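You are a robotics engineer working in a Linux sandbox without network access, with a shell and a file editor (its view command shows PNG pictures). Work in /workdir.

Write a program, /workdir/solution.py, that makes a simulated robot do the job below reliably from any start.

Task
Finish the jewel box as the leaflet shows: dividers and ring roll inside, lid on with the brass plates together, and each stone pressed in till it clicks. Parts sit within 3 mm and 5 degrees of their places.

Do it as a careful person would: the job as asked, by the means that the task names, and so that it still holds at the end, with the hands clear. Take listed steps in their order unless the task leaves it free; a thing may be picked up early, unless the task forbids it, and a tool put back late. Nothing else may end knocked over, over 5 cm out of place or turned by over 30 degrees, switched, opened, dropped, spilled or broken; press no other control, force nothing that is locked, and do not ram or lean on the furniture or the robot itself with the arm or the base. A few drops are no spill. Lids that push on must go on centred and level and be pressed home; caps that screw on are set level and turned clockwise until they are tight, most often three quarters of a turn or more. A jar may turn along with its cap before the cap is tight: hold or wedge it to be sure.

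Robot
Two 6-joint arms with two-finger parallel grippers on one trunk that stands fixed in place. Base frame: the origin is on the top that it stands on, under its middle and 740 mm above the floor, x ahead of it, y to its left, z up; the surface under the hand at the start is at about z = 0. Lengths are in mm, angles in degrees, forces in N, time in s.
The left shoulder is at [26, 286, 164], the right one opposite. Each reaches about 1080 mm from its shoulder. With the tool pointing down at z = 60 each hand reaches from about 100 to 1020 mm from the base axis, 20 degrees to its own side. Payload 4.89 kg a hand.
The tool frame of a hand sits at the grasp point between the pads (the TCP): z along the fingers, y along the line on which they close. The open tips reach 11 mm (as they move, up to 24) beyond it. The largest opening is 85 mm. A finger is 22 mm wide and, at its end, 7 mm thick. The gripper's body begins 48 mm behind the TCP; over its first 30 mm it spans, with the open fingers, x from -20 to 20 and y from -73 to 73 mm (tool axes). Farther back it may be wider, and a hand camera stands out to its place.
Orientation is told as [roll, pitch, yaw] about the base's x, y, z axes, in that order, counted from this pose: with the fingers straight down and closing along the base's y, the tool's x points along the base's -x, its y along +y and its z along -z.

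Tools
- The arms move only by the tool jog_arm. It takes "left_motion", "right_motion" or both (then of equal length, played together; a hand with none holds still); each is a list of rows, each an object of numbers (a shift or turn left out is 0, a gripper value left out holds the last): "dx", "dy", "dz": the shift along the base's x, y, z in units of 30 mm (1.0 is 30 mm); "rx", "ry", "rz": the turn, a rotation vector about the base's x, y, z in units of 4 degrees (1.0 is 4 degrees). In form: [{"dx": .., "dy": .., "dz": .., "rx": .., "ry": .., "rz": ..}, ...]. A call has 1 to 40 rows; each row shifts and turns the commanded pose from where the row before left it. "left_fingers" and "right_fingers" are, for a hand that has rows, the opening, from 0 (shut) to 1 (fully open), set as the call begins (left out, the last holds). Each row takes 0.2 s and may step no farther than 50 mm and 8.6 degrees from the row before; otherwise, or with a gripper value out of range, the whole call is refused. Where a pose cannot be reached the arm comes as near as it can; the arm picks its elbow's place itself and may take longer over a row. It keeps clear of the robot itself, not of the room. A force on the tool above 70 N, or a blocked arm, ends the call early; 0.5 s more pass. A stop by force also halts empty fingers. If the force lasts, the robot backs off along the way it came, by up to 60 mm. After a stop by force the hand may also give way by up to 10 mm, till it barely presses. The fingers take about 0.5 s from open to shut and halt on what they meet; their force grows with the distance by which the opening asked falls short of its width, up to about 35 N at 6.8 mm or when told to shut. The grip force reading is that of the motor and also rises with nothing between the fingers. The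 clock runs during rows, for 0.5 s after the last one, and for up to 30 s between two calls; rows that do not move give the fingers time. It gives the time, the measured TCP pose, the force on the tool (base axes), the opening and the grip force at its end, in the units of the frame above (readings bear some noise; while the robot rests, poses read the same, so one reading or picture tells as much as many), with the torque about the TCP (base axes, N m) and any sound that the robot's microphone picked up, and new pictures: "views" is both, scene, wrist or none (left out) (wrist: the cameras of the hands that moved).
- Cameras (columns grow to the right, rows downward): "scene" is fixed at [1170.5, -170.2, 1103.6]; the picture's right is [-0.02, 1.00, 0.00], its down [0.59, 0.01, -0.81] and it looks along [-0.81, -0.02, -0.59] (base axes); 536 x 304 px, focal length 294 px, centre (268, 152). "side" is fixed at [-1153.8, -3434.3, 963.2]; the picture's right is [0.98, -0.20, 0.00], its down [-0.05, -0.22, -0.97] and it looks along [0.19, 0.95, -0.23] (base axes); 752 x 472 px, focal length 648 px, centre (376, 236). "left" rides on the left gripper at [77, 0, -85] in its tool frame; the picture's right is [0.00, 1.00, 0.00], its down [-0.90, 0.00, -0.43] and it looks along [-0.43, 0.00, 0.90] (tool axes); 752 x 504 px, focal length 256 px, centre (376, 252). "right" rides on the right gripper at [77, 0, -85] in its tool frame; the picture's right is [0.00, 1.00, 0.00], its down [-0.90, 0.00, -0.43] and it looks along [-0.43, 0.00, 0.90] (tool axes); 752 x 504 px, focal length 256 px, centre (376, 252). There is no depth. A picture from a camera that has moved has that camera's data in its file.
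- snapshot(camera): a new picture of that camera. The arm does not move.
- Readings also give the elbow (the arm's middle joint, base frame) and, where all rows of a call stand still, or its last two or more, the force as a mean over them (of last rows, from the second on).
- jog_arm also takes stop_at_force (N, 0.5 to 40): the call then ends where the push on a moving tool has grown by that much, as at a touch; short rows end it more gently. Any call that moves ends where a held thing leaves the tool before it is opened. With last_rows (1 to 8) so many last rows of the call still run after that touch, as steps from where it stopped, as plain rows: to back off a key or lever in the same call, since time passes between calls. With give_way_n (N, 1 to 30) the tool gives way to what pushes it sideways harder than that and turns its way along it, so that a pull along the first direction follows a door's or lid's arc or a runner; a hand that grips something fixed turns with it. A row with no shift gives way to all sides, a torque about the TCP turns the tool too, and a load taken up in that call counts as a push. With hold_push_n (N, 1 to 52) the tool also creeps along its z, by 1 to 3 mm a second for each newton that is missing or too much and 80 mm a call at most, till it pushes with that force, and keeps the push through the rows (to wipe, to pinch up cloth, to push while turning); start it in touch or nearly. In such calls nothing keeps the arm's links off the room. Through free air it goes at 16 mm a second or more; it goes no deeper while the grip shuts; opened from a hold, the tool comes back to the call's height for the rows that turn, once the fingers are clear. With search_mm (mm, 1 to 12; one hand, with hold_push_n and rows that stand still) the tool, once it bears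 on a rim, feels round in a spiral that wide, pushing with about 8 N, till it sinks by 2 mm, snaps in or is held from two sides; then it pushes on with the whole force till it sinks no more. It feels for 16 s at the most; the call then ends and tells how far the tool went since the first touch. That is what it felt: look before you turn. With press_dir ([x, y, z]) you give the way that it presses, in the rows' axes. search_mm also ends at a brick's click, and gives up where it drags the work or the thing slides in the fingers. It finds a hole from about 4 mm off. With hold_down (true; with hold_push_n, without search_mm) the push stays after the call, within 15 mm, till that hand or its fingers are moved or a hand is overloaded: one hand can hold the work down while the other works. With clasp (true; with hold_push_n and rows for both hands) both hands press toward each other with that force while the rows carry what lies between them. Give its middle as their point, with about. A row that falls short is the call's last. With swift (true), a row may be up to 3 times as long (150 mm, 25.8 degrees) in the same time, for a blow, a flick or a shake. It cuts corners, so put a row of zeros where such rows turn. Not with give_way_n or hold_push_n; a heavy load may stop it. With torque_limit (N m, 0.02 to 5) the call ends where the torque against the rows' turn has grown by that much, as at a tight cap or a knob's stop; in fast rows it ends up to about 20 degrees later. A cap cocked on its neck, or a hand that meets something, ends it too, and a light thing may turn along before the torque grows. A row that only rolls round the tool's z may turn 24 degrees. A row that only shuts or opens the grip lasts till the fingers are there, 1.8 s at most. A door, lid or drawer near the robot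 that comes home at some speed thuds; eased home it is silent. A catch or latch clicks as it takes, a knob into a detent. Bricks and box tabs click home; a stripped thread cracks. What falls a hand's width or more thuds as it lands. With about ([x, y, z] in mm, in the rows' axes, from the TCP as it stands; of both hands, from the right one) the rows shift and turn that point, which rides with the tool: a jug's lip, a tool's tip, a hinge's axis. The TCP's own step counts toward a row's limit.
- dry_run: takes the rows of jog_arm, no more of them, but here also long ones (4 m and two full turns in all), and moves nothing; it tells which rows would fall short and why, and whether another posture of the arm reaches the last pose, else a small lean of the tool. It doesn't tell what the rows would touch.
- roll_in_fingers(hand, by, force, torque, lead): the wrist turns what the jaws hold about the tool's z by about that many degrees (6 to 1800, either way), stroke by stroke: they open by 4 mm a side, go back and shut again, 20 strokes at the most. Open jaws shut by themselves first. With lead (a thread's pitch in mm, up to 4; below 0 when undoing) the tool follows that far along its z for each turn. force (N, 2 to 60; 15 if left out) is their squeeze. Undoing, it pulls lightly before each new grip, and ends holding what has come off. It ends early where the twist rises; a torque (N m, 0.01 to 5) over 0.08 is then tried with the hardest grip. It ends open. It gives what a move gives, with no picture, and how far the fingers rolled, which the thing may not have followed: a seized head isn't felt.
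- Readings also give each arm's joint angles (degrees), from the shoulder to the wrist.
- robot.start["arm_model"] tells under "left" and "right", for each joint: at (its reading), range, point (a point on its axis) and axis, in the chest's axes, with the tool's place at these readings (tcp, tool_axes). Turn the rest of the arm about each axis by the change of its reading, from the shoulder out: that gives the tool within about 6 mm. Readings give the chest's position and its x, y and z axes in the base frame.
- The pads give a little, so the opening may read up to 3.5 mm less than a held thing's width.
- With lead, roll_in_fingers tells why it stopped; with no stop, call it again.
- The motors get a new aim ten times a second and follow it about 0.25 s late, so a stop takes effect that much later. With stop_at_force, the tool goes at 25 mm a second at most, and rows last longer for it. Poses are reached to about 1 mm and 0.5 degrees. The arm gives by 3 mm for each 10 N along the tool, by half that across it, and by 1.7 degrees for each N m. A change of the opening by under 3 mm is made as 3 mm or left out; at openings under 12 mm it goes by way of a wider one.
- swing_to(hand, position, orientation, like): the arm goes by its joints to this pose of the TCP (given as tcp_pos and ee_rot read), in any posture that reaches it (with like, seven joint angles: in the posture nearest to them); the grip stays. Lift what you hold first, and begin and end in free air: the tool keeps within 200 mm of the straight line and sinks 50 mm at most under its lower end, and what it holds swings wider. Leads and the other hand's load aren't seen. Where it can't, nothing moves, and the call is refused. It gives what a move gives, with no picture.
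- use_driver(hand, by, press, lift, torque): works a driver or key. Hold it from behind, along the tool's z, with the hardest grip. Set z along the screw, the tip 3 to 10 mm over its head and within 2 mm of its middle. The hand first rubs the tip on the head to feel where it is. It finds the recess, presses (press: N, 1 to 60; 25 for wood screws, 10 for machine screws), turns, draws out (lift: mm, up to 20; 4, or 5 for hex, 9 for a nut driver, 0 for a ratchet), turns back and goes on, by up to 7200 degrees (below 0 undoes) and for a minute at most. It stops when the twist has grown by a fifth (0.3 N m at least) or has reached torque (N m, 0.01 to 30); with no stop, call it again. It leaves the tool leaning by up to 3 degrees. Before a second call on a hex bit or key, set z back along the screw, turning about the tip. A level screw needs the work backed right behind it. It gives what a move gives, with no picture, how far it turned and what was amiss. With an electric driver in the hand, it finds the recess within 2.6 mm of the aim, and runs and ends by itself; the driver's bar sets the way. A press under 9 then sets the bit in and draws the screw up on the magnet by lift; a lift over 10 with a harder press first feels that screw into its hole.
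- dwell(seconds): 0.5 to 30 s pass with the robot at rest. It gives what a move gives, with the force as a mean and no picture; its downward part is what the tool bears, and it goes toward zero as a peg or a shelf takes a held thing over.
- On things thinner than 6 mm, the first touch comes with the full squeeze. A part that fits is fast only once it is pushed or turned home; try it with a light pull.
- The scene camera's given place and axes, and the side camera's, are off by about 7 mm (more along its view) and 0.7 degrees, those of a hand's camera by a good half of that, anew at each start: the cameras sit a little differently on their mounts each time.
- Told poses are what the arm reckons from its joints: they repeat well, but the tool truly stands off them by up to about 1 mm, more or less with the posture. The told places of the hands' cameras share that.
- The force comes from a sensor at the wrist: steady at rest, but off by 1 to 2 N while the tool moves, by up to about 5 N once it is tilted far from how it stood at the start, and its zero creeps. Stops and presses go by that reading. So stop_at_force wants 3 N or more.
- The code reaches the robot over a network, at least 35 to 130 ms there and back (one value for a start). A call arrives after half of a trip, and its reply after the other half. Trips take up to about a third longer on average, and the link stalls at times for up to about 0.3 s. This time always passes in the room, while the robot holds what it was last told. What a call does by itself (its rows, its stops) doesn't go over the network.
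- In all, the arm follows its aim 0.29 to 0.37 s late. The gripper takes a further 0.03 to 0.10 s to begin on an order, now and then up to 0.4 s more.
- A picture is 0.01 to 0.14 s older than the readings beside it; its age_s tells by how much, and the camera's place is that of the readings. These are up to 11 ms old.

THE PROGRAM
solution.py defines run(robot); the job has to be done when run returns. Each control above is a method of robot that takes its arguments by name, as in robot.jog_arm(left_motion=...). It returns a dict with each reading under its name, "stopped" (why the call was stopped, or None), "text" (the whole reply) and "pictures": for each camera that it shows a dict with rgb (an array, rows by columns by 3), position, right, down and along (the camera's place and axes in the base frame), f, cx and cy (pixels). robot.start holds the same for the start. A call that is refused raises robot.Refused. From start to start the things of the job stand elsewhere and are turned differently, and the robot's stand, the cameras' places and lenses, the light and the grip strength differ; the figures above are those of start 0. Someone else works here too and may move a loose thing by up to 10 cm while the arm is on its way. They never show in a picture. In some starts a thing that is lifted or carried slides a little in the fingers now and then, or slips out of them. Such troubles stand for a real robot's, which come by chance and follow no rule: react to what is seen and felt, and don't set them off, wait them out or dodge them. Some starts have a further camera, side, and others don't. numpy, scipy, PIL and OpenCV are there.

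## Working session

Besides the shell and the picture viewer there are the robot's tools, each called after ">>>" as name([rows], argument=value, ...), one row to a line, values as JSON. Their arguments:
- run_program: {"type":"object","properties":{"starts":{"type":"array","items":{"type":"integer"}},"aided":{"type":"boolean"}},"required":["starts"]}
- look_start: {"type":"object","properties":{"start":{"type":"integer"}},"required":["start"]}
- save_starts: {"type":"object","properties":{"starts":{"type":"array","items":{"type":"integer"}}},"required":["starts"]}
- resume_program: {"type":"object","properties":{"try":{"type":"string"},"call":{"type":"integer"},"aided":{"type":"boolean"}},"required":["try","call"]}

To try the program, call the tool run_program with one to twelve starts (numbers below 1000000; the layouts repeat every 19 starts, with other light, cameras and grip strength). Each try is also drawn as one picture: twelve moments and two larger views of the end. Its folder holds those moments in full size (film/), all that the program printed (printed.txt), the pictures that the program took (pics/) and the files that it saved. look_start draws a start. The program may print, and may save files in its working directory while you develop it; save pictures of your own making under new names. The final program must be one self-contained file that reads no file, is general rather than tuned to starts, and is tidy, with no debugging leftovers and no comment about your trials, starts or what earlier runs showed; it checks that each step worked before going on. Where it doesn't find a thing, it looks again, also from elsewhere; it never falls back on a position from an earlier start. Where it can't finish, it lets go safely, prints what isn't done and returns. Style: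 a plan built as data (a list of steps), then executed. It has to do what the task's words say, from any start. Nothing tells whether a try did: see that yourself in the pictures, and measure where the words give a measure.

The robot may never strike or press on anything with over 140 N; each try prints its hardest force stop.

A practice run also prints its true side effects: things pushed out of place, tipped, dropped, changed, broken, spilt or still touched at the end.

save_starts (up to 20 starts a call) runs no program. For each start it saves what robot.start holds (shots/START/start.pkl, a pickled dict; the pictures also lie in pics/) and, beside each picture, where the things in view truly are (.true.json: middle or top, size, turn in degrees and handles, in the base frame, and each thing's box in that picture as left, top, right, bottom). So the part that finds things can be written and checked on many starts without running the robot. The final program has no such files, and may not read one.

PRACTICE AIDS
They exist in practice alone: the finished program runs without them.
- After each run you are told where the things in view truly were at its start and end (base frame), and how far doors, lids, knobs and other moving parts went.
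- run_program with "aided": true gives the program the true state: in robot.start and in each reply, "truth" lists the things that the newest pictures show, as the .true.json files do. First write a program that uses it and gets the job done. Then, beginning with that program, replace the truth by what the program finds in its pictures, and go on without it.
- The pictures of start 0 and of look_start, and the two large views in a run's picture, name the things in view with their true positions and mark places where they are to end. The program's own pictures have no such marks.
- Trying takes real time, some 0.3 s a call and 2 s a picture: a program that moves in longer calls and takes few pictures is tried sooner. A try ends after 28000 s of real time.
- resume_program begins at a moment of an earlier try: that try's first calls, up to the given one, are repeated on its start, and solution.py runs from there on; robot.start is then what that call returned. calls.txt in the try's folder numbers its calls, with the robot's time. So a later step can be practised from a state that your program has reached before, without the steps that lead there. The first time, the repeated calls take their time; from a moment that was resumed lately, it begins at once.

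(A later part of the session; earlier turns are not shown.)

```bash
cd /workdir; cat src/f_arm.py src/g_grips.py
```

```text
# ---------------------------------------------------------------- the arms

DOWN = np.diag([-1.0, 1, -1, 1])     # the tool pointing down, closing along y
HIGH = 340                           # a TCP height that clears everything on the table
CLEAR = 58                           # the height that hand and load keep to on their way
OPEN_TABLE = np.array([420, 0])      # well away from the mast and from both arms' feet
Posture = namedtuple("Posture", "fine radius spin joints")


class Trouble(Exception):
    """Something did not go as planned: look again and retry."""


class OutOfReach(Trouble):
    """This arm cannot get there: the other one may."""


@lru_cache(None)
def outline_points(shape):
    return np.vstack([shape.edges[::2, 0], shape.skin[0], shape.points])


def between(start, goal, share, extra_turn=0):
    """Tool poses at these shares of the straight way: yaw and lean change evenly."""
    def split(pose):
        x, y, z, w = Rotation.from_matrix((pose @ DOWN)[:3, :3]).as_quat()
        yaw = np.degrees(2 * np.arctan2(z, w))
        return yaw, turn_of(turn(z=-yaw) @ pose @ DOWN)

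    (yaw, lean), (last_yaw, last_lean) = split(start), split(goal)
    swing = wrapped(last_yaw - yaw) + extra_turn
    return np.array([shift(*(start[:3, 3] + s * (goal - start)[:3, 3])) @ turn(z=yaw + s * swing) @
                     turn(*(lean + s * (last_lean - lean))) @ DOWN for s in share])


def steps_of(path):
    """The shifts and rotation vectors from each pose of a path to the next."""
    turns = path[1:, :3, :3] @ path[:-1, :3, :3].transpose(0, 2, 1)
    return np.diff(path[:, :3, 3], axis=0), Rotation.from_matrix(turns).as_rotvec(degrees=True)


def paced(path, stride, twist):
    """The same way in even steps of at most `stride` mm and `twist` degrees, eased at the ends."""
    shifts, turns = steps_of(path)
    clock = np.r_[0, np.cumsum(np.maximum(norm(shifts, axis=1) / stride,
                                          norm(turns, axis=1) / twist) + 1e-9)]
    sizes = np.r_[0.4, np.ones(int(np.ceil(max(clock[-1] - 0.8, 0)))), 0.4]
    poses = [path[0]]
    for moment in np.cumsum(sizes) / sizes.sum() * clock[-1]:
        k = min(np.searchsorted(clock, moment), len(clock) - 1) - 1
        share = (moment - clock[k]) / (clock[k + 1] - clock[k])
        poses.append(placed(turn(*(share * turns[k])) @ path[k], path[k, :3, 3] + share * shifts[k]))
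    return np.array(poses)


def rows_of(path):
    return [dict(zip(("dx", "dy", "dz", "rx", "ry", "rz"), map(float, np.r_[way / 30, twist / 4])))
            for way, twist in zip(*steps_of(path))]


class Arm:
    """One arm with its hand and camera."""

    def __init__(self, robot, side):
        self.robot, self.side, self.sign = robot, side, 1 if side == "left" else -1
        self.base = np.array(robot.start["arm_model"][side]["point"][0])
        self.lens, self.calibrated, self.parked = np.zeros(6), False, False
        self.load = self.hold = None      # the thing in the fingers and its pose in the tool frame
        self.clicked = False              # whether the last sound was of a stone going home
        self.dead_ends = []               # tool poses that the arm has failed to get to
        self.read(robot.start)

    def read(self, reply):
        self.pose = shift(*reply[self.side + "_tcp_pos"])
        self.pose[:3, :3] = Rotation.from_euler("xyz", reply[self.side + "_ee_rot"], True).as_matrix()
        self.pose = self.pose @ DOWN
        self.opening = float(np.clip(reply[self.side + "_width"], 0, 85))
        heard = str(reply.get("heard"))
        if "snap" in heard or "pop" in heard:
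            self.clicked = heard.rfind("snap") > heard.rfind("pop")
        if self.load:
            self.load.pose = self.pose @ self.hold

    def posture(self, poses):
        """Whether the arm can take these tool poses, and where its wrist and forearm then are."""
        along, across = poses[:, :3, 2], -poses[:, :3, 0]
        wrist = poses[:, :3, 3] - 242 * along
        x, y, _ = (wrist - self.base).T
        radius = np.minimum(np.hypot(x, y), norm((wrist + 112 * along - self.base)[:, :2], axis=1))
        heading = np.arctan2(y, x) + self.sign * np.arcsin(np.minimum(134 / np.hypot(x, y), 1))
        ahead = np.c_[np.cos(heading), np.sin(heading), 0 * x]
        left = np.cross([0, 0, 1], ahead)
        axis = unit(np.cross(along, left))
        knuckle = wrist - 100 * axis
        out, up = ((knuckle - self.base) * ahead).sum(1), knuckle[:, 2] - 164
        bend = np.arccos(np.clip((out ** 2 + up ** 2 - 425 ** 2 - 392 ** 2) / (2 * 425 * 392), -1, 1))
        rise = np.arctan2(up, out) + np.arctan2(392 * np.sin(bend), 425 + 392 * np.cos(bend))
        spin = np.degrees(np.arctan2((np.cross(across, axis) * along).sum(1), (axis * across).sum(1)))
        fine = ((radius > 210) & (bend > 0.25) & (bend < 2.8) & (abs(spin) < 172) &
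                (abs((along * left).sum(1)) < 0.9))
        elbow = self.base + [0, 0, 164] + 425 * (ahead * np.cos(rise)[:, None] +
                                                 np.outer(np.sin(rise), [0, 0, 1]))
        forearm = knuckle + 127 * self.sign * left
        joints = [wrist + 50 * along, wrist, wrist - 45 * along, knuckle, (knuckle + forearm) / 2]
        joints += [forearm + share * (elbow - forearm) for share in (0, 0.2, 0.4, 0.6)]
        joints += [elbow - aside * self.sign * left for aside in (70, 140, 180)]
        return Posture(fine, radius, spin, np.stack(joints, 1))

    def links_gap(self, posture, terrain):
        return terrain.gap(posture.joints, 45) - 45

    def route(self, goal, terrain, start=None, opening=None, load=None):
        """A clear path to a tool pose, or None.  It passes over what is known and over CLEAR."""
        if any(alike(goal, pose, 15, 10) for pose in self.dead_ends):
            return None
        start = self.pose if start is None else start
        points = outline_points(hand_shape(round(self.opening if opening is None else opening)))
        if load is not None:
            points = np.vstack([points, load])
        way = (goal - start)[:3, 3] * [1, 1, 0]
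        share = np.linspace(0, 1, 14 + int(norm(way) / 14))
        best, margin = (np.inf, None), 22 if load is None else 15
        for extra_turn in (0, 360, -360):
            straight = between(start, goal, share, extra_turn)
            for bulge in (0, 0.2, -0.2, 0.45, -0.45):
                path = straight.copy()
                path[:, :3, 3] += np.outer(bulge * np.sin(np.pi * share), np.cross([0, 0, 1], way))
                posture = self.posture(path)
                if not posture.fine[1:].all() or abs(np.diff(posture.spin)).max() > 90:
                    continue
                swept = apply(path, points)
                gap = np.minimum(terrain.gap(swept, 14), self.links_gap(posture, terrain))
                lack = np.maximum(margin - gap, CLEAR - swept[..., 2].min(1))
                need = path[:, 2, 3] + np.maximum(lack, 0)
                shifts, turns = steps_of(path)
                run = np.r_[0, np.cumsum(norm(shifts[:, :2], axis=1) + 1.5 * norm(turns, axis=1))]
                path[:, 2, 3] = (need - np.maximum(abs(run[:, None] - run) - 15, 0)).max(1)
                cost = run[-1] + 4 * path[:, 2, 3].mean() + 3 * np.maximum(250 - posture.radius, 0).max()
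                if cost < best[0] and need.max() < 480 and self.posture(path).fine[1:].all():
                    best = cost, np.array([start, *path, goal])
                    if not bulge and posture.radius.min() > 250 and need.max() < max(need[0], need[-1]) + 60:
                        break
        return best[1]

    def reaches(self, path):
        """Asks the robot whether it can follow a path that begins at the tool."""
        coarse = np.array(path)[np.unique(np.linspace(0, len(path) - 1, 40).round().astype(int))]
        try:
            reply = self.robot.dry_run(**{self.side + "_motion": rows_of(coarse)})
        except self.robot.Refused:
            return False
        return "fall short" not in reply["text"]

    def jog(self, rows, fingers=None, **options):
        """Runs rows; tells why they were stopped early, if they were."""
        if fingers is not None:
            options[self.side + "_fingers"] = float(np.clip(fingers / 85, 0, 1))
        width = self.opening
        for first in range(0, len(rows), 40):
            reply = self.robot.jog_arm(**{self.side + "_motion": rows[first:first + 40]}, **options)
            self.read(reply)
            if self.load and fingers is None and (self.opening < 0.5 * width or
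                                                  "left the tool" in (reply["stopped"] or "")):
                part, self.load = self.load, None
                part.lose()
                raise Trouble(f"the {part.name} slipped out of the fingers")
            if reply["stopped"]:
                return reply["stopped"]
        return None

    def follow(self, path, stride=None, fingers=None):
        """Moves along a path through free air."""
        stride = stride or (26 if self.load else 45)
        rows = rows_of(paced(np.array(path), stride, 6 if self.load else 8))
        stopped = self.jog(rows + [{"dx": 0.0}], fingers)
        if stopped or not alike(self.pose, path[-1], 5, 3):
            if not stopped or "blocked" in stopped:
                self.dead_ends.append(path[-1])
            self.rise(40)
            raise Trouble("the hand was stopped on its way" if stopped else "the arm fell short")

    def go(self, goal, stride=None, fingers=None):
        self.follow([self.pose, goal], stride, fingers)

    def aim(self, goal, within=(0.4, 0.4, 2)):
        """Goes to a pose close by, and again while it lands too far off in x, y or z."""
        for _ in range(4):
            if (abs(self.pose - goal)[:3, 3] < within).all() and norm(turn_of(self.pose @ inv(goal))) < 0.3:
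                break
            self.go(goal, 15)

    def feel(self, goal, force, stride=4):
        """Moves straight to a pose but stops at a touch; tells whether it touched."""
        rows = rows_of(paced(np.array([self.pose, goal]), stride, 2))
        return bool(self.jog(rows, stop_at_force=force))

    def wiggle(self, twist):
        """Bears lightly on what the held part has met; circles and twists so that it can drop in."""
        sizes = np.r_[0, np.linspace(0.25, 1, 36), 0.4, 0]
        self.jog(rows_of(np.array([
            shift(2 * size * np.cos(0.8 * k), 2 * size * np.sin(0.8 * k)) @
            placed(turn(z=twist * size * np.sin(1.3 * k)) @ self.pose, self.pose[:3, 3])
            for k, size in enumerate(sizes)])), hold_push_n=4, press_dir=[0, 0, -1])

    def press(self, *forces):
        """Presses straight down with each force in turn, till a click is heard."""
        for force in forces:
            if not self.clicked:
                self.feel(shift(z=-force / 3 - 14) @ self.pose, force, 1.5)

    def draw_back(self, distance):
        """Moves back along the fingers."""
        self.jog(rows_of(paced(np.array([self.pose, self.pose @ shift(z=-distance)]), 20, 8)))

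    def rise(self, distance):
        self.jog(rows_of(paced(np.array([self.pose, shift(z=distance) @ self.pose]), 12, 8)))

    def set_fingers(self, opening):
        self.jog([{"dx": 0.0}] * 3, opening)

    def release(self, opening):
        self.load = None
        self.set_fingers(opening)

    def arc(self, top, heading):
        """A path from a high pose round the arm's own base, at whose end the tool points down."""
        x, y, _ = top[:3, 3] - self.base
        first, radius = np.degrees(np.arctan2(y, x)), np.hypot(x, y)
        spin = self.posture(top[None]).spin[0]
        share = np.linspace(0, 1, 30)
        level = between(turn(z=-first) @ top, DOWN, share)
        if abs(spin + wrapped(-yaw_of(level[0] @ DOWN))) > 90:
            level = between(turn(z=-first) @ top, DOWN, share, -360 * np.sign(spin))
        return [shift(*self.base) @ turn(z=first + s * (heading - first)) @
                placed(pose, [radius + min(2 * s, 1) * (450 - radius), 0, top[2, 3] + s * (HIGH - top[2, 3])])
                for s, pose in zip(share, level)]

    def swing(self, heading):
        """Rises, toward the open table if the robot is in the way, and swings to a heading."""
        here, height = self.pose[:2, 3], max(HIGH, self.pose[2, 3])
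        tops = [placed(self.pose, [*(here + share * (OPEN_TABLE - here)), height])
                for share in (0, 0.3, 0.6, 1)]
        paths = [[*between(self.pose, top, np.linspace(0, 1, 9)), *self.arc(top, heading)] for top in tops]
        self.follow(next(filter(self.reaches, paths), paths[0]))

    def look(self):
        return View(self.robot.snapshot(camera=self.side)["pictures"][self.side], self.lens, self.opening)


# ---------------------------------------------------------------- ways to hold a part

Grip = namedtuple("Grip", "tool width cost")      # the tool's pose in the part's frame
Move = namedtuple("Move", "cost grip opening goal final")
Hold = namedtuple("Hold", "widths tips offsets leans")

# For seating a part: the width across each direction of closing, the finger tips' height over
# the part's foot, and how far off its middle and how leaning the fingers may be.
HOLDS = {
    "short divider": Hold({0: 6}, 11, (0, 20, -20), (0, 20, -20)),
    "long divider": Hold({0: 6}, 11, (0, 15, 35, -45), (0, 20, -20)),
    "ring roll": Hold({0: 36}, 10, (0,), (0,)),
    "lid": Hold({yaw: 20 for yaw in range(0, 180, 15)}, 25.5, (0,), (0, 15, -15)),
    "oval": Hold({0: 32, 90: 22}, 4.6, (0,), (0,)),
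    "round": Hold({yaw: 21 for yaw in range(0, 180, 15)}, 4.6, (0,), (0,)),
    "square": Hold({0: 19, 90: 19}, 4.6, (0,), (0,)),
}


@lru_cache(None)
def seating_grips(kind):
    hold, grips = HOLDS[kind], []
    for (yaw, width), side, offset, lean in product(hold.widths.items(), (0, 180), hold.offsets,
                                                    hold.leans):
        slant = np.radians(lean)
        tips = shift(offset - 9 * np.tan(slant), 0, hold.tips + 11 * abs(np.sin(slant)))
        tool = turn(z=yaw) @ tips @ turn(y=lean) @ turn(z=side) @ DOWN @ shift(z=-tip_reach(width))
        grips.append(Grip(tool, width, abs(offset) / 2 + abs(lean) + 3 * (width - min(hold.widths.values()))))
    return grips


@lru_cache(None)
def dense_points(shape):
    return np.vstack([solid.skin(max(0.7, shape.radius / 40))[0] for solid in shape.solids])


def shifting_grips(shape, pose, goal, terrain):
    """Grips by which a part can be taken as it lies and be set down as in the goal."""
    cloud, ups, grips = dense_points(shape), np.array([pose[2, :3], goal[2, :3]]), []
    lowest = (cloud @ ups.T).min(0) + (1.5, -2.5 if tilt_of(goal) < 1 else 0.5)
    closings = [turn(z=yaw) for yaw in range(0, 360, 15 if len(shape.spins) > 4 else 90)]
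    steepest, least, offsets = 61, 0.25, (0, 1.5, -1.5, 3, -3, 6, -6)
    if shape.radius > 40:
        closings += [turn(x=90), turn(x=-90)]
        steepest, least, offsets = 76, 0.08, (0, 6, -6, 15, -15, 25, -25, 33, -33)
    for closing in closings:
        across = cloud @ closing[:3, 1]
        width = np.ptp(across)
        if width > 81 or (abs(ups @ closing[:3, 1]) > (0.75, 0.1)).any():
            continue
        faces = cloud[across > across.max() - 0.8], cloud[across < across.min() + 0.8]
        tips = np.array(list(product((-11, 11), span(width / 2 + 9), [0])))
        hand = outline_points(hand_shape(round(min(width + 8, 85))))
        fingers = hand[hand[:, 2] > -20] - [0, 0, tip_reach(width)]
        for lean in range(0, 360, 15):
            frame = shift(*shape.centre) @ closing @ turn(y=lean) @ DOWN
            downs = -ups @ frame[:3, 2]
            tilts = np.degrees(np.arccos(np.clip(downs, -1, 1)))
            if tilts.max() > steepest:
                continue
            pads, best = [apply(inv(frame), face) for face in faces], (least, None)
            for offset in offsets:
                heights = (apply(frame @ shift(offset), tips) @ ups.T).min(0) - lowest
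                depths = min(12, *heights / downs) - np.arange(0, 24, 1.5)
                trials = apply(pose @ frame @ shift(offset), fingers + np.outer(depths, [0, 0, 1])[:, None])
                depth = max(depths[terrain.gap(trials, 1) > 0.3], default=-np.inf)
                covered = min(((abs(pad[:, 0] - offset) < 11) & (pad[:, 2] < depth)).mean() for pad in pads)
                covered = min(1, covered * max(1, np.ptp(pads[0][:, 0]) / 22)) - abs(offset) / 200
                if covered > best[0]:
                    best = covered, frame @ shift(offset, 0, depth - tip_reach(width))
            if best[1] is not None:
                grips.append(Grip(best[1], width, 60 * (1 - best[0]) + (tilts ** 2).sum() / 200 + width / 4))
    return grips


def strain(arm, tools, opening, terrain):
    """The cost of these tool poses: endless where they cannot be taken, high where it is tight."""
    posture = arm.posture(tools)
    points = apply(tools, outline_points(hand_shape(round(opening))))
    cost = np.maximum(260 - posture.radius, 0) / 2 + np.maximum(abs(posture.spin) - 60, 0) / 12
    for margin, price in ((1, np.inf), (4, 25), (9, 10), (16, 4)):
        cost = cost + np.where(terrain.gap(points, margin) < 0, price, 0)
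    fine = (posture.fine & arm.posture(tools @ shift(z=-60)).fine &
            (arm.links_gap(posture, terrain) > 5))
    return np.where(fine, cost, np.inf)


def pick_options(arm, pose, grips, terrain):
    """(cost, grip, opening) for the grips by which the arm can take a part, cheapest first."""
    options = []
    for width in {round(grip.width) for grip in grips}:
        some = [grip for grip in grips if round(grip.width) == width]
        tools = np.array([pose @ grip.tool for grip in some])
        wide, narrow = min(width + 18, 85), min(width + 8, 85)
        costs = strain(arm, tools, wide, terrain), strain(arm, tools, narrow, terrain) + 20
        options += [(min(a, b) + grip.cost, grip, wide if a <= b else narrow)
                    for a, b, grip in zip(*costs, some) if min(a, b) < np.inf]
    return sorted(options, key=lambda option: option[0])


def release_pose(kind, tool, width, terrain):
    """Where the tool lets go: at the seat, or just above it if the fingers do not fit beside it."""
    if kind != "ring roll":
        return tool
    fingers = apply(tool, outline_points(hand_shape(round(width + 8))))
    return shift(z=2 - terrain.gap(fingers, 2)) @ tool


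def seating_moves(arm, part, seat, terrain):
    """Moves that take the part straight to its seat."""
    moves = []
    for (cost, grip, opening), spin in product(pick_options(arm, part.pose, seating_grips(part.kind),
                                                            terrain), part.shape.spins):
        moves.append(Move(cost, grip, opening, seat @ turn(z=spin), True))
    costs = np.full(len(moves), np.inf)
    for width in {move.grip.width for move in moves}:
        some = [k for k, move in enumerate(moves) if move.grip.width == width]
        tools = np.array([release_pose(part.kind, moves[k].goal @ moves[k].grip.tool, width, terrain)
                          for k in some])
        picks = np.array([part.pose @ moves[k].grip.tool for k in some])
        costs[some] = (strain(arm, tools, width + 8, terrain) +
                       abs(arm.posture(tools).spin - arm.posture(picks).spin) / 20)
    return [move._replace(cost=move.cost + cost) for move, cost in zip(moves, costs) if cost < np.inf]


def free_spots(part, arms, terrain):
    """Bare places near the part that both arms reach, the best first."""
    spots = np.array(list(product(range(130, 560, 15), range(-330, 340, 15), [0])), float)
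    reach = int(part.shape.radius)
    crowding = sum(terrain.under(spots, reach + margin) > 0 for margin in (8, 25, 45, 65))
    cost = norm(spots - part.centre, axis=1) + np.choose(crowding, [0, 100, 300, 900, np.inf])
    cost += 4 * np.maximum(220 - norm(spots, axis=1), 0)
    for arm in arms:
        cost += 8 * np.maximum(300 - norm(spots - arm.base, axis=1), 0)
    chosen = []
    while len(chosen) < 6 and cost.min() < np.inf:
        chosen.append(spots[cost.argmin()])
        cost[norm(spots - chosen[-1], axis=1) < 60] = np.inf
    return chosen


def ways_to_lie(shape, spots):
    """For each way of lying, the best first: a cost, and the poses on all spots."""
    for rank, rest in enumerate(shape.rests if spots else ()):
        poses = np.array([resting(shape, rest, yaw, spot) for spot in spots for yaw in range(0, 360, 30)])
        spins = shape.spins[::1 + len(shape.spins) // 12] if rest not in (UPRIGHT, UPSIDE_DOWN) else [0]
        yield 200 + 150 * rank, [poses @ turn(z=spin) for spin in spins]


def put_options(arm, tools, width, spin, terrain):
    """(cost, tool pose) for those of these poses at which the arm can let go, cheapest first."""
    drop = np.maximum(0.5 - apply(tools, hand_shape(round(width)).points)[..., 2].min(1), 0)
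    tools = tools + drop[:, None, None] * (shift(z=1) - shift())
    costs = (strain(arm, tools, min(width + 10, 85), terrain) + np.where(drop < 4.5, 3 * drop, np.inf) +
             abs(arm.posture(tools).spin - spin) / 20 + np.linspace(0, 30, len(tools)))
    return [(costs[k], tools[k]) for k in np.argsort(costs) if costs[k] < np.inf]


def shifting_moves(arm, part, goals, terrain):
    """Moves that set the part down in one of these poses, which all have the same side up."""
    grips = (seating_grips("lid") if part.kind == "lid" else
             shifting_grips(part.shape, part.pose, goals[0], terrain))
    moves = []
    for cost, grip, opening in pick_options(arm, part.pose, grips, terrain)[:30]:
        spin = arm.posture((part.pose @ grip.tool)[None]).spin
        moves += [Move(cost + more, grip, opening, tool @ inv(grip.tool), False)
                  for more, tool in put_options(arm, goals @ grip.tool, grip.width, spin, terrain)[:3]]
    return moves


def moves_for(arm, part, seat, spots, terrain):
    """The arm's moves that bring a part to its seat, and then those to a better place; the best first."""
    if tilt_of(part.pose) < 6:
        yield from sorted(seating_moves(arm, part, seat, terrain), key=lambda move: move.cost)[:40]
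    for detour, variants in ways_to_lie(part.shape, spots):
        moves = [move._replace(cost=move.cost + detour)
                 for goals in variants for move in shifting_moves(arm, part, goals, terrain)]
        yield from sorted(moves, key=lambda move: move.cost)[:90]
```

```bash
cd /workdir; cat src/h_eyes.py
```

```text
# ---------------------------------------------------------------- moving about and looking

MAST = Shape([tower(ellipse(48, 48), [(1, 0), (1, 55)], "black"), block((-150, 45), 20, (0, 900), "black")])
ARM_FOOT = Shape([tower(ellipse(76, 76), [(1, 0), (1, 100)], "black"),
                  tower(ellipse(62, 62), [(1, 0), (1, 235)], "black")])
NEXT_PLACE = Shape([block((170, 800), (-740, -620), (0, 270), "black"),     # someone else's work
                    block((460, 800), (-620, -480), (0, 270), "black")])
SURVEY = [(440, 250, 0), (440, -200, 0), (280, -230, 12), (270, 90, 12)]   # TCP x, y and pitch
VARIATIONS = [(0, 0, 0, -20), (30, -60, -20, 30), (-40, -150, -60, -45), (-20, 70, -60, 5)]   # x, y, z, yaw
SLOTS = 26


class Station:
    """The two arms, of which one works at a time, and what their cameras have seen."""

    def __init__(self, robot):
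        self.arms = [Arm(robot, "left"), Arm(robot, "right")]
        self.fixtures = [(MAST, shift()), (NEXT_PLACE, shift()),
                         *[(ARM_FOOT, shift(*arm.base)) for arm in self.arms]]
        kinds = ["box", "leaflet", "lid", "tray", "bead", "board", "rack", "long divider",
                 "short divider", "ring roll"] + [kind for kind, cups in CUPS.items() for _ in cups]
        self.scene = Scene([Thing(kind) for kind in kinds])
        self.variations = cycle(VARIATIONS)

    def thing(self, kind):
        return next(thing for thing in self.scene.things if thing.kind == kind)

    def terrain(self, *left_out):
        return Terrain(self.scene.bodies(self.arm.load, *left_out) + self.fixtures)

    def way_to(self, goal, fingers=None, terrain=None):
        arm = self.arm
        load = None
        if arm.load:      # it may have swung in the fingers
            load = np.vstack([apply(turn(y=swing) @ arm.hold, outline_points(arm.load.shape)[::2])
                              for swing in (-12, 0, 12)])
        path = arm.route(goal, terrain or self.terrain(), opening=fingers, load=load)
        return path if path is not None and arm.reaches(path) else None

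    def starts(self):
        """Yields twice: with the hand where it is, and after it has drawn back over the open table."""
        yield
        self.arm.swing(-25 * self.arm.sign)
        yield

    def travel(self, *goals):
        """Goes to the first of these tool poses to which there is a way, and gives that pose."""
        terrain = self.terrain()
        for _ in self.starts():
            for goal in goals:
                path = self.way_to(goal, terrain=terrain)
                if path is not None:
                    self.arm.follow(path)
                    return goal
        raise OutOfReach("there is no clear way for the hand")

    def park(self, arm):
        if not arm.parked:
            arm.swing(140 * arm.sign)
            arm.parked = True

    def use(self, arm):
        """Parks the other arm behind the robot and brings this one out."""
        self.park(next(other for other in self.arms if other is not arm))
        self.arm = arm
        if arm.parked:
            arm.swing(-25 * arm.sign)
            arm.parked = False

    def look(self):
        """Takes a picture and follows up anything that is no longer where it was."""
        view = self.arm.look()
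        for thing in self.scene.things if self.arm.calibrated else ():
            if thing.pose is not None and thing.base is None and thing is not self.arm.load:
                self.scene.follow(thing, view)
        return view

    def lookouts(self, thing, slant, earlier, facing, terrain):
        """Tool poses from which the camera sees a thing or its last place at this slant, the best first."""
        arm, lost = self.arm, thing.pose is None
        target, radius = (thing.last_seen * [1, 1, 0], 330) if lost else (thing.centre, thing.shape.radius)
        others = self.scene.bodies(thing, thing.base) + self.fixtures
        pitch, yaws = min(0, 25.4 + (12 if radius < 25 else -6) - slant), np.arange(0, 360, 15)
        sights = np.array([(turn(z=yaw) @ turn(y=-slant))[:3, 2] for yaw in yaws])
        faults = 400.0 * (cast(others, target + [0, 0, 4], sights)[0] < 250)
        for view in earlier:
            faults += 900 * np.maximum(sights @ unit(view.eye - target) - 0.7, 0)
        if facing is not None:
            faults += 900 * (1 - abs(np.cos(np.radians(yaws - facing))))
        distances = np.array([170, 215, 280]) + radius / 3
        tools = np.array([shift(*target + distance * sight) @ turn(z=yaw) @ turn(y=pitch) @ DOWN @
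                          shift(*-MOUNT[:3, 3])
                          for yaw, sight in zip(yaws, sights) for distance in distances])
        spins = arm.posture(np.array([arm.pose, *tools])).spin
        costs = (strain(arm, shift(z=-18) @ tools, 85, terrain) + np.add.outer(faults, distances).ravel() +
                 abs(spins[1:] - spins[0]) / 3 + norm((tools - arm.pose)[:, :3, 3], axis=1) / 5)
        return [tools[k] for k in np.argsort(costs)[:16] if costs[k] < np.inf]

    def look_at(self, thing, slant, earlier=(), facing=None):
        """A close view of a thing from a new side, if possible at this slant from the vertical."""
        terrain, fingers = self.terrain(), None if self.arm.load else 85
        for _ in self.starts():
            for angle in (slant, 34, 56):
                for tool in self.lookouts(thing, angle, earlier, facing, terrain):
                    path = self.way_to(tool, fingers, terrain)
                    if path is not None:
                        self.arm.follow(path, fingers=fingers)
                        return self.look()
        raise OutOfReach(f"the {thing.name} cannot be looked at")

    def look_for(self, thing):
        """Searches round the place where a thing has gone missing."""
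        views, thing.missing = [], False
        while thing.pose is None and len(views) < 3:
            views.append(self.look_at(thing, 20 * bool(views), views))
            self.scene.find(thing, views, thing.last_seen, 130 + 60 * len(views))

    def survey(self):
        """Looks over the whole table, each time from other places, and finds whatever is not known."""
        arm, views = self.arm, []
        ahead, aside, up, yaw = next(self.variations)
        self.use(arm)
        arm.go(placed(arm.pose, [*arm.pose[:2, 3], HIGH]), fingers=85)
        for x, y, pitch in SURVEY:
            tool = (shift(x + ahead, (y + aside) * arm.sign, HIGH + up) @ turn(z=yaw * arm.sign) @
                    turn(y=pitch) @ DOWN)
            path = self.way_to(tool)
            if path is not None:
                arm.follow(path)
                views.append(self.look())
        self.search(views)
        if not arm.calibrated and self.thing("box").pose is not None:
            self.calibrate(views)
            for thing in self.scene.things:
                if thing.base in (None, self.thing("rack")) and thing.kind != "box":
                    thing.base = thing.own_pose = None
            self.search(views)

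    def search(self, views):
        box = self.thing("box")
        for thing in self.scene.things:
            if thing.pose is not None or thing.base is not None:
                continue
            if thing.kind == "leaflet" and box.pose is not None:
                self.scene.find(thing, views, box.centre, 520)
            elif not (thing.kind.endswith("divider") and self.find_in_rack(thing, views)):
                if self.scene.find(thing, views) and thing.kind in ("box", "lid", "rack", "board"):
                    if thing.level is None or thing.last_pose is None:
                        self.scene.settle(thing, views)

    def find_in_rack(self, divider, views):
        """Tries the divider in either slot of the rack; tells whether it stands there."""
        rack, shape = self.thing("rack"), divider.shape
        if rack.pose is None:
            return False
        others = self.scene.bodies(divider)
        taken = [thing.own_pose[1, 3] for thing in self.scene.things
                 if thing.base is rack and thing is not divider]
        poses = [rack.pose @ shift(x, y, 4) for x in range(-12, 13, 3) for y in (SLOTS, -SLOTS)
                 if all(y * other < 0 for other in taken)]
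        evidence = Evidence(shape, views, others)
        pose = max(poses, key=lambda pose: 3 * edge_support(shape, pose, views, others)[0] +
                   evidence.agreement(pose)[0])
        pose = fit([(shape, pose)], views, others, (5, 0.5, 0.5, 1, 0.3, 0.5), (3, 2, 1.5), rack.pose)[0]
        support, length = edge_support(shape, pose, views, others)
        if support < -0.12 * length:
            return False
        divider.base = rack
        divider.pose = pose
        return True

    @staticmethod
    def find_notch(divider, view):
        """Tells whether the notch shows, dark over the slot's edge; that decides which end is which."""
        face = 3 * np.sign(apply(inv(divider.pose), view.eye)[1])
        patches = np.array([list(product((x - 2, x, x + 2), [face], (10, 11.5))) for x in span(-CROSSING)])
        here, opposite = sample(view.colours, view.project(apply(divider.pose, patches)))[..., 0].mean(1)
        if opposite < here:
            divider.pose = divider.pose @ turn(z=180)
        return abs(here - opposite) > 0.3

    def calibrate(self, views=()):
        """Learns how the camera sits on the hand by looking at the box from several sides."""
        box, close = self.thing("box"), []
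        for slant, side in ((32, 90), (8, 0), (32, 90), (25, 0)):
            close.append(self.look_at(box, slant, close, yaw_of(box.pose) + side))
        views, things = close + list(views), [box] if box.base is None else [box.base, box]
        for reaches in ((22, 15, 10, 7, 5), (9, 6, 4, 2.5, 1.5)):
            if box.pose is None:
                raise Trouble("the box is not where it was")
            poses = fit([thing.body for thing in things], views, self.scene.bodies(*things), LEVEL,
                        reaches, calibrate=True)
            things[0].pose = poses[0]
        if box.base is None and not self.scene.riders(box):
            self.scene.settle(box, views)
        self.arm.calibrated = True

    def refit(self, thing, views, play=NEARLY_LEVEL):
        """Fits a known thing closely; gives the share of its edges that are there."""
        others = self.scene.bodies(thing)
        pose = fit([thing.body], views, others, play, (5, 3, 1.5))[0]
        support, total = edge_support(thing.shape, pose, views, others)
        thing.pose = pose
        return support / max(total, 1) + 0.35

    def track(self, thing, view):
        """Fits a thing in a close view, also if it has been moved a little; tells whether it is there."""
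        if thing.pose is not None and self.refit(thing, [view]) < 0.45:
            self.scene.refind(thing, view)
            if thing.pose is not None:
                thing.pose = fit([thing.body], [view], self.scene.bodies(thing), LEVEL, (12, 8, 5))[0]
                if self.refit(thing, [view]) < 0.4:
                    self.scene.doubt(thing)
        return thing.pose is not None

    def inspect(self, part):
        """Looks at a part closely, from as many sides as it takes to tell how it lies."""
        rack, views = self.thing("rack"), []
        for slant in (0, 48, 48, 48):
            broadside = part.base is rack or (part.kind.endswith("divider") and len(views) < 2)
            try:
                views.append(self.look_at(part, slant, views, yaw_of(part.pose) + 90 if broadside else None))
            except OutOfReach:
                if len(views) < 2:
                    raise
                break
            if part.pose is None:
                raise Trouble(f"the {part.name} is not where it was")
            if part.base is rack:
                self.refit(rack, views)
                dividers = self.scene.riders(rack)
                for divider in dividers:
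                    divider.lose()
                for divider in dividers:
                    self.find_in_rack(divider, views)
                if part.pose is None:
                    raise Trouble(f"the {part.name} is not in the rack")
                if part.kind == "short divider" or (slant and self.find_notch(part, views[-1])):
                    break
            else:
                quality, lead = self.scene.settle(part, views)
                if quality < 0.2:
                    self.scene.doubt(part)
                    raise Trouble(f"the {part.name} is not where it was")
                if lead > 100 and len(views) > (part.kind != "lid"):
                    break
        return views
```

```bash
cd /workdir; cat src/i_job.py src/z_debug.py
```

```text
# ---------------------------------------------------------------- the job

Step = namedtuple("Step", "kind base seat entry")    # entry: height over the seat at which it goes in
PLAN = [
    Step("short divider", "box", shift(CROSSING, 0, FLOOR) @ turn(z=90), RIM - FLOOR),
    Step("long divider", "box", shift(0, 0, FLOOR), RIM - FLOOR),
    Step("ring roll", "box", shift(26.5, 25, FLOOR), RIM - FLOOR),
    Step("lid", "box", shift(0, 0, LID_FOOT), RIM - LID_FOOT),
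    *[Step(kind, "lid", shift(x, y, LID_TOP), 4.5) for kind, cups in CUPS.items() for x, y in cups],
]
ATTEMPTS = 20


class Job(Station):
    """Carries out the steps of the plan."""

    def __init__(self, robot):
        super().__init__(robot)
        self.setbacks = (Trouble, robot.Refused)
        self.seated = []
        self.doubts = 0      # how often the present part has seemed to slide

    def seat_of(self, step):
        base = self.thing(step.base)
        if base.pose is None:
            raise Trouble(f"the {base.name} is not where it was")
        return base.pose @ step.seat

    def part_for(self, step):
        """The loose part of the step's kind that is nearest to its seat; looks for it if need be."""
        for surveys_left in (2, 1, 0):
            parts = [thing for thing in self.scene.things if thing.kind == step.kind and
                     thing not in self.seated and thing.pose is not None]
            if parts and self.thing(step.base).pose is not None:
                return min(parts, key=lambda part: norm(part.centre - self.seat_of(step)[:3, 3]))
            if surveys_left:
                self.survey()
        raise Trouble(f"the {step.kind} or the {step.base} is not to be seen")

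    def moves(self, arm, part, step):
        terrain = self.terrain(part)
        return moves_for(arm, part, self.seat_of(step), free_spots(part, self.arms, terrain), terrain)

    def choose_arm(self, part, step, shunned):
        def cost(arm):
            move = next(self.moves(arm, part, step), None)
            return (move.cost if move else 1500) + 70 * (arm is not self.arm) + 500 * shunned.count(arm)

        self.use(min(self.arms, key=cost))
        if not self.arm.calibrated:
            self.calibrate()

    def choose_move(self, part, step):
        """The best move that the robot says it can make, and the way to its start."""
        arm, terrain = self.arm, self.terrain()
        for _ in self.starts():
            ways = {}
            for move in self.moves(arm, part, step):
                grasp, put = part.pose @ move.grip.tool, move.goal @ move.grip.tool
                if grasp.tobytes() not in ways:
                    way = arm.route(self.above(part, move), terrain, opening=move.opening)
                    ways[grasp.tobytes()] = way if way is not None and arm.reaches([*way, grasp]) else None
                way = ways[grasp.tobytes()]
                if way is None:
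                    continue
                carry = arm.route(shift(z=50) @ put, terrain, way[-1], move.grip.width)
                if carry is not None and arm.reaches([*way[::4], *carry[::4], carry[-1], put]):
                    return move, way
        raise OutOfReach(f"the {part.name} is out of reach")

    @staticmethod
    def above(part, move):
        return part.pose @ move.grip.tool @ shift(z=-(22 + part.shape.size[2]))

    def pick(self, part, move, way, views):
        arm = self.arm
        arm.follow(way, fingers=move.opening)
        before = part.pose
        view = self.look()
        play = 3, 3, 0.01 if tilt_of(before) < 1 else 1, 0.2, 0.2, 3
        if (part.pose is None or mismatch(part.shape, part.pose, before)[0] > 3 or
                self.refit(part, [view] + views[:1], play) < 0.2):
            raise Trouble(f"the {part.name} has moved")
        grasp = part.pose @ move.grip.tool
        arm.aim(self.above(part, move), (1, 1, 3))
        if arm.feel(grasp, 8, 5):
            arm.draw_back(40)
            raise Trouble(f"the fingers met something at the {part.name}")
        arm.aim(grasp, (1, 1, 0.7))
        off = (inv(arm.pose) @ grasp)[:3, 3]
        arm.set_fingers(0)
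        if abs(arm.opening - move.grip.width) > 3:
            arm.set_fingers(move.opening)
            arm.draw_back(40)
            self.scene.doubt(part)
            raise Trouble(f"the fingers missed the {part.name}")
        part.ride_on(None)
        part.taken_from.append(part.pose)
        arm.load, arm.hold = part, shift(off[0], 0, off[2]) @ inv(move.grip.tool)
        arm.rise(18)

    def has_slid(self, view):
        """Whether the held part shows elsewhere in the fingers than where it was gripped."""
        arm, part = self.arm, self.arm.load
        shape, others, swivels = part.shape, self.scene.bodies(part), part.kind == "lid"
        evidence, play = Evidence(shape, [view], others), (2, 0.3, 0.01, 0.01, 0.01, 4 if swivels else 0.1)

        def trial(slide):
            pose = fit([(shape, view.tool @ slide @ arm.hold)], [view], others, play, frame=view.tool)[0]
            support, length = edge_support(shape, pose, [view], others)
            colour, area = evidence.agreement(pose)
            return support / max(length, 1) + 0.5 * colour / max(area, 1), inv(view.tool) @ pose

        slides = [shift(x) for x in (0, 3, -3, 6, -6)] + [turn(z=yaw) for yaw in (5, -5)] * swivels
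        _, hold = max(map(trial, slides), key=lambda trial: trial[0])
        return not alike(hold @ shift(*shape.centre), arm.hold @ shift(*shape.centre), 2, 1.5)

    def set_down(self):
        """Sets the held part down on a bare spot: upright if the grip allows, else facing a new way."""
        arm, part, terrain = self.arm, self.arm.load, self.terrain()
        spin, tools = arm.posture(arm.pose[None]).spin, []

        def cost(option):
            pose = option[1] @ arm.hold
            repeats = sum(alike(pose, earlier, np.inf, 80) for earlier in part.taken_from)
            return option[0] + 100 * repeats * (tilt_of(pose) > 45)

        for _, variants in ways_to_lie(part.shape, free_spots(part, self.arms, terrain)):
            options = [option for goals in variants
                       for option in put_options(arm, goals @ inv(arm.hold), arm.opening, spin, terrain)]
            tools += [tool for _, tool in sorted(options, key=cost)[:12]]
        goal = shift(z=-28) @ self.travel(*(shift(z=28) @ tool for tool in tools))
        arm.feel(shift(z=-6) @ goal, 4, 2)
        if (arm.pose - goal)[2, 3] > 2:      # one end has come down first
            arm.feel(shift(z=-4) @ goal, 14, 2)
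        arm.release(arm.opening + 10)
        arm.draw_back(45)

    def line_up(self, step, tool_at):
        """Brings the held part just over its seat, as seen from there."""
        arm, base = self.arm, self.thing(step.base)
        height = max(step.entry + 14, 32)
        for _ in range(4):
            tool = tool_at(height)
            spots = [tool]
            if step.kind == "lid":     # the lid would hide the box
                back = 135 - apply(inv(tool) @ base.pose, base.shape.points)[:, 0].max()
                spots = [tool @ shift(-back, aside) for aside in (0, 110, -110)] + spots
            self.travel(*spots)
            view = self.look()
            if self.doubts < 3 and self.has_slid(view):
                self.doubts += 1
                raise Trouble(f"the {arm.load.name} has slid in the fingers")
            if not self.track(base, view):
                self.look_for(base)
            elif norm((tool_at(height) - tool)[:3, 3]) < 8:
                if step.kind == "lid":
                    self.travel(tool_at(height))
                return arm.aim(tool_at(step.entry + 7))
        raise Trouble(f"the {base.name} is not seen clearly")

    def lower(self, step, tool_at):
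        """Lowers the held part into its seat and presses it; tells whether to let go of it there."""
        arm, stone = self.arm, step.kind in CUPS

        def sunk():
            return (arm.pose - tool_at(0))[2, 3] < min(0.65 * step.entry, 8)

        if step.kind == "ring roll":
            return not arm.feel(release_pose(step.kind, tool_at(0), arm.opening, self.terrain()), 5, 2)
        for wiggled in (False, True, True):
            if wiggled:
                arm.wiggle(5 if stone else 1)
            if not arm.feel(placed(arm.pose, [*arm.pose[:2, 3], tool_at(-7)[2, 3]]), 5, 2):
                return False
            if stone and (sunk() or wiggled):
                arm.press(18, 28)
            elif step.kind == "lid" and sunk():
                arm.press(18)
            if arm.clicked or sunk():
                return True
        return stone

    def seat(self, step, part, move):
        arm = self.arm
        spin = inv(self.seat_of(step)) @ move.goal
        spin = turn(z=min(part.shape.spins, key=lambda angle: abs(wrapped(angle - yaw_of(spin)))))

        def tool_at(height):
            return shift(z=height) @ self.seat_of(step) @ spin @ inv(arm.hold)

        for _ in range(2):
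            self.line_up(step, tool_at)
            went_in = self.lower(step, tool_at)
            if went_in:
                arm.release(arm.opening + 9)
                part.pose = self.seat_of(step) @ spin
            arm.rise((tool_at(step.entry + 30) - arm.pose)[2, 3])
            if went_in:
                return
        raise Trouble(f"the {part.name} does not go in")

    def lid_sits(self, lid):
        """Looks whether the lid lies level and fully down; from then on the box goes with it."""
        box, views = self.thing("box"), []
        lid.pose = box.pose @ shift(z=LID_FOOT)
        for slant in (12, 45):
            views.append(self.look_at(lid, slant, views))
        if lid.pose is None:
            return False
        lid.pose = fit([lid.body], views, self.scene.bodies(lid, box), LEVEL, (18, 12, 8, 5))[0]
        quality = self.refit(lid, views, FREE)
        if quality < 0.4 or tilt_of(lid.pose) > 1.6 or abs(lid.pose[2, 3] - LID_FOOT) > 2:
            return False
        lid.pose, lid.level = shift(*lid.pose[:2, 3], LID_FOOT) @ turn(z=yaw_of(lid.pose)), LID_FOOT
        box.base, box.own_pose, box.missing = lid, shift(z=-LID_FOOT), False
        return True

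    def sits(self, step, part):
        """Looks whether the part sits where it belongs."""
        base = self.thing(step.base)
        if step.kind == "lid":
            return self.lid_sits(part)
        part.pose = placed(part.pose, [*part.pose[:2, 3], self.seat_of(step)[2, 3]])
        part.ride_on(base)
        view = self.look_at(part, 12)
        if not self.track(base, view):
            raise Trouble(f"the {base.name} is not where it was")
        if self.refit(part, [view], (5, 5, 1, 1, 1, 5)) > 0.3:
            distance, angle = mismatch(part.shape, part.pose, self.seat_of(step))
            if distance < 2.6 and angle < (8 if step.kind in CUPS else 4.5):
                return True
        part.ride_on(None)
        return False

    def poise_over(self, part):
        """Brings the shut fingers just over the middle of a part."""
        arm, terrain = self.arm, self.terrain()
        top = shift(*part.centre[:2], terrain.under(part.centre, 11) + tip_reach(0) + 6)
        tools = np.array([top @ turn(z=yaw) @ DOWN for yaw in range(0, 360, 30)])
        spins = arm.posture(np.array([arm.pose, *tools])).spin
        costs = strain(arm, tools, 0, terrain) + abs(spins[1:] - spins[0]) / 20
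        arm.set_fingers(0)
        arm.aim(self.travel(*tools[np.argsort(costs)]))

    def click_in(self, stone):
        """Presses on a stone in its cup."""
        self.poise_over(stone)
        self.arm.press(22, 32, 40)
        self.arm.draw_back(30)

    def drag(self, part):
        """Bears lightly on a part that is hemmed in, and draws it to where there is more room."""
        arm, terrain, skin = self.arm, self.terrain(part), apply(part.pose, part.shape.skin[0])

        def crowding(way):
            return sum(weight * np.maximum(terrain.under(points, margin) - points[:, 2], 0).mean()
                       for points, margin, weight in ((skin + way / 2, 0, 5), (skin + way, 0, 5),
                                                      (skin + way, 12, 1)))

        way = min((np.r_[distance * direction, 0] for distance in (8, 12, 18) for direction in ellipse(1, 1)),
                  key=crowding)
        self.poise_over(part)
        if arm.feel(shift(z=-22) @ arm.pose, 3, 2):
            arm.jog(rows_of(paced(np.array([arm.pose, shift(*way) @ arm.pose]), 1.5, 2)),
                    hold_push_n=3, press_dir=[0, 0, -1])
        arm.draw_back(40)

    def is_home(self, step, part):
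        """Makes sure of a part that is at its seat: by sight, and a stone by its click."""
        if not self.arm.clicked:
            if not self.sits(step, part):
                return False
            if step.kind not in CUPS:
                return True
            self.click_in(part)
        if self.arm.clicked:
            part.base, part.own_pose = self.thing(step.base), step.seat
        return self.arm.clicked

    def attempt(self, step, shunned):
        """Brings the step's part to its seat, or a stage nearer; gives the part once it is home."""
        for thing in self.scene.things:
            if thing.missing and thing.pose is None:
                self.look_for(thing)
        if self.arm.load:
            self.set_down()
        part = self.part_for(step)
        if not self.arm.clicked:
            self.choose_arm(part, step, shunned)
            views = self.inspect(part)
            seat = placed(self.seat_of(step), [*self.seat_of(step)[:2, 3], part.pose[2, 3]])
            if np.less(mismatch(part.shape, part.pose, seat), (3, 10)).all() and self.is_home(step, part):
                return part
            if not any(next(self.moves(arm, part, step), None) for arm in self.arms):
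                return self.drag(part)
            move, way = self.choose_move(part, step)
            self.pick(part, move, way, views)
            if not move.final:
                return self.set_down()
            self.seat(step, part, move)
        return part if self.is_home(step, part) else None

    def perform(self, step):
        """Tries a step till it has worked; tells whether it has."""
        shunned, self.doubts = [], 0
        for arm in self.arms:
            arm.clicked = False
        for _ in range(ATTEMPTS):
            try:
                part = self.attempt(step, shunned)
            except self.setbacks as trouble:
                print(f"{step.kind}: {trouble}")
                if isinstance(trouble, OutOfReach):
                    shunned.append(self.arm)
            else:
                if part:
                    self.seated.append(part)
                    return True
        return False

    def withdraw(self):
        """Sets down whatever is still held and takes the hand away from the work."""
        arm = self.arm
        try:
            if arm.load:
                self.set_down()
        except self.setbacks:
            if arm.load:
                arm.feel(shift(z=-arm.pose[2, 3]) @ arm.pose, 5)
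                arm.release(arm.opening + 10)
        try:
            arm.swing(20 * arm.sign)
        except self.setbacks as trouble:
            print("Withdrawing:", trouble)


def run(robot):
    job, not_done = Job(robot), []
    for step in PLAN:
        blocked = any(earlier.base == "box" for earlier in not_done)
        if blocked or not job.perform(step):
            not_done.append(step)
    job.withdraw()
    print("Not done: " + ", ".join(step.kind for step in not_done) if not_done else "The box is finished.")


# ======== dev harness (never in the final file)
import pickle as _pk, time as _tm, traceback as _tb, builtins as _bi
_KIND={'jewel box':'box','jewel box lid':'lid','divider rack':'rack','stone board':'board','oval stone':'oval','round stone':'round','square stone':'square','ring roll':'ring roll','short divider':'short divider','long divider':'long divider'}
_PROFILE=False; _LOG=[None]; _REC=[]; _ST={'t':0,'n':0,'pic':0,'truth':[],'job':None}; _SNAP=[]
np.set_printoptions(suppress=True)
def _log(*a): _bi.print(f"[{_ST['n']} p{_ST['pic']} t{_ST['t']:.0f}]",*a,file=_LOG[0],flush=True)
def print(*a): _bi.print(*a); _log('PRINT',*a)
def _err(th,pose=None):
    pose=th.pose if pose is None else pose
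    if pose is None: return 'None'
    c=apply(pose,th.shape.centre); ts=[t for t in _ST['truth'] if _KIND.get(t['name'])==th.kind]
    s=f"{c.round(1).tolist()} y{yaw_of(pose):.1f} T{tilt_of(pose):.1f}"
    if not ts: return s
    t=min(ts,key=lambda t:norm(c-t['centre'])); y=min((wrapped(yaw_of(pose)+sp-t['yaw']) for sp in th.shape.spins),key=abs)
    return s+f" ERR {(c-t['centre']).round(1).tolist()} y{y:.1f} trueT{t['tilt']}"
def _state(job): return dict(things=[(t.kind,None if t.own_pose is None else t.own_pose.copy(),None if t.base is None else job.scene.things.index(t.base)) for t in job.scene.things],lens={a.side:a.lens.copy() for a in job.arms},side=job.arm.side,load=job.scene.things.index(job.arm.load) if job.arm.load else None,hold=job.arm.hold,opening=job.arm.opening)
class _Proxy:
    def __init__(s,r): s._r=r; s.start=r.start; s.Refused=r.Refused
    def __getattr__(s,name):
        def call(**kw):
            try: rep=getattr(s._r,name)(**kw)
            except s.Refused as e:
                _REC.append((name,kw,str(e))); _log('REFUSED',name,e); raise
            _ST['n']+=1; _ST['t']=rep.get('t',_ST['t']); rec=dict(rep)
            if rep.get('pictures'):
                _ST['pic']+=1; _ST['truth']=rep.get('truth',[]); rec['state']=_state(_ST['job']); rec['no']=_ST['pic']
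                rec['pictures']={k:dict(p,rgb=cv2.imencode('.png',p['rgb'])[1]) for k,p in rep['pictures'].items()}
            _REC.append((name,kw,rec))
            if name=='jog_arm' and (rep['stopped'] or 'stop_at_force' in kw or 'hold_push_n' in kw or rep.get('heard')):
                h='left' if 'left_motion' in kw else 'right'
                _log('   jog',{k:v for k,v in kw.items() if 'motion' not in k},rep[h+'_tcp_pos'],'F',rep[h+'_wrist_force'],'w',rep[h+'_width'],(rep['stopped'] or '').replace('the force on the tool changed by as much as was asked; the commanded pose now li','TOUCH|').split('|')[0][:200],rep.get(f'the {h} tool went since the first touch',''),rep.get('heard',''))
            if name=='dry_run' and 'short' in rep['text']: _log('   dry',rep['text'][:170])
            return rep
        return call
def _wrap(cls,name,fmt):
    if not hasattr(cls,name): return
    f=getattr(cls,name)
    def g(s,*a,**k):
        r=f(s,*a,**k); m=fmt(s,r,*a)
        if m: _log(name,m)
        return r
    setattr(cls,name,g)
_wrap(Scene,'find',lambda s,r,t,v,*a:f"{t.kind} v{len(v)} {r} {_err(t)}" if len(v)<3 or not r else None)
_wrap(Scene,'settle',lambda s,r,t,v,*a:f"{t.kind} v{len(v)} {np.round(r,2)} {_err(t)}")
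_wrap(Station,'refit',lambda s,r,t,v,*a:f"{t.kind} {np.round(r,2)} {_err(t)}")
_wrap(Station,'find_in_rack',lambda s,r,t,v:f"{t.kind} v{len(v)} {r} {_err(t)}")
_wrap(Station,'calibrate',lambda s,r,*a:f"{s.arm.side} {s.arm.lens.round(2)} {_err(s.thing('box'))}")
_wrap(Job,'choose_move',lambda s,r,p,*a:f"{p.kind} {s.arm.side} cost {r[0].cost:.0f} final {r[0].final} open {r[0].opening} tooltilt {180-tilt_of(p.pose@r[0].grip.tool):.0f}")
_wrap(Job,'sits',lambda s,r,st,p:f"{p.kind} {r} {np.round(mismatch(p.shape,p.pose,s.seat_of(st)),1) if p.pose is not None and s.thing(st.base).pose is not None else None}")
_wrap(Job,'perform',lambda s,r,st:f"{st.kind} {r} ==========")
_wrap(Job,'set_down',lambda s,r:f"tooltilt {180-tilt_of(s.arm.pose):.0f}")
_wrap(Job,'drag',lambda s,r,p:f'{p.kind}')
_wrap(Job,'click_in',lambda s,r,p:f"{s.arm.clicked}")
_DROP={}
_OVER=0 and {'short divider':15,'long divider':15,'ring roll':15,'lid':25,'oval':15,'round':15,'square':15}; _RNG=[None]; _DONE=set()
_lu=Job.line_up
def _drop(s,step,tool_at):
    p=s.arm.load
    if _OVER and step.kind not in _DONE and step.kind in _OVER:
        _DONE.add(step.kind); g=_RNG[0]=_RNG[0] or np.random.default_rng(int(abs(s.thing('box').pose[0,3]*7+s.thing('box').pose[1,3]))//20)
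        goals=[]
        for _ in range(8):
            d=g.normal(size=2)*_OVER[step.kind]; t=tool_at(max(step.entry+18,45)+g.uniform(0,15)); goals.append(placed(turn(z=g.normal()*_OVER[step.kind]*.8)@t,t[:3,3]+[*d,0]))
        t=s.travel(*goals); _log('SABOTAGE',p.kind,(t-tool_at(0))[:3,3].round(),turn_of(t@inv(tool_at(0))).round())
        s.arm.release(s.arm.opening+30); p.lose(); raise Trouble('dropped on purpose')
    if _DROP.get(step.kind):
        h,tw=_DROP[step.kind].pop(0); sp=free_spots(p,s.arms,s.terrain())[0]
        t=s.travel(*[shift(sp[0],sp[1],h)@turn(z=y)@turn(*tw)@DOWN for y in (0,60,-60,120,-120,180)]); _log('SABOTAGE',p.kind)
        s.arm.release(s.arm.opening+30); p.lose(); raise Trouble('dropped on purpose')
    return _lu(s,step,tool_at)
Job.line_up=_drop
def _hold(s,r,v,*a):
    p=s.arm.load
    return f"{p.kind} {'SLID' if r else ''} w{s.arm.opening} held: {_err(p,v.tool@s.arm.hold)}"
_wrap(Job,'has_slid',_hold)
_init=Job.__init__
def _i(s,*a): _ST['job']=s; _init(s,*a)
Job.__init__=_i
_RESUME=None
def _resumed(robot):
    R=_RESUME; robot.start=dict(robot.start,arm_model=R['arm_model']); job=Job(robot); th=job.scene.things
    for t,(k,p,b) in zip(th,R['things']): t.own_pose=None if p is None else np.array(p); t.base=None if b is None else th[b]
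    for a in job.arms: a.lens[:]=R['lens'][a.side]; a.calibrated=bool(a.lens.any()); a.parked=a.side!=R['side']
    job.arm=next(a for a in job.arms if not a.parked); lid=job.thing('lid')
    if job.thing('box').base is lid: lid.level=LID_FOOT; job.seated.append(lid)
    job.seated+=[t for t in th if t.base is not None and t.base.kind in('box','lid') and t.kind!='box']
    for t in th:
        if t.kind==PLAN[R['step']].kind and t.pose is not None: t.taken_from.append(t.pose)
    print([job.perform(step) for step in PLAN[R['step']:R['upto']]]); job.withdraw()
_run=_resumed if _RESUME else run
def run(robot):
    _LOG[0]=open('log.txt','w'); t0=_tm.process_time(); t1=_tm.time()
    import cProfile,pstats; pr=cProfile.Profile(_tm.process_time)
    try: pr.runcall(_run,_Proxy(robot)) if _PROFILE else _run(_Proxy(robot))
    except BaseException:
        _log(_tb.format_exc()); _bi.print(_tb.format_exc()[-500:])
    if _PROFILE: pstats.Stats(pr,stream=open('prof.txt','w')).sort_stats('cumtime').print_stats(60)
    _log('END cpu',round(_tm.process_time()-t0),'wall',round(_tm.time()-t1),'MB',__import__('resource').getrusage(0).ru_maxrss//1024)
    _pk.dump(({k:v for k,v in robot.start.items() if k!='pictures'},_REC),open('rec.pkl','wb'))
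```

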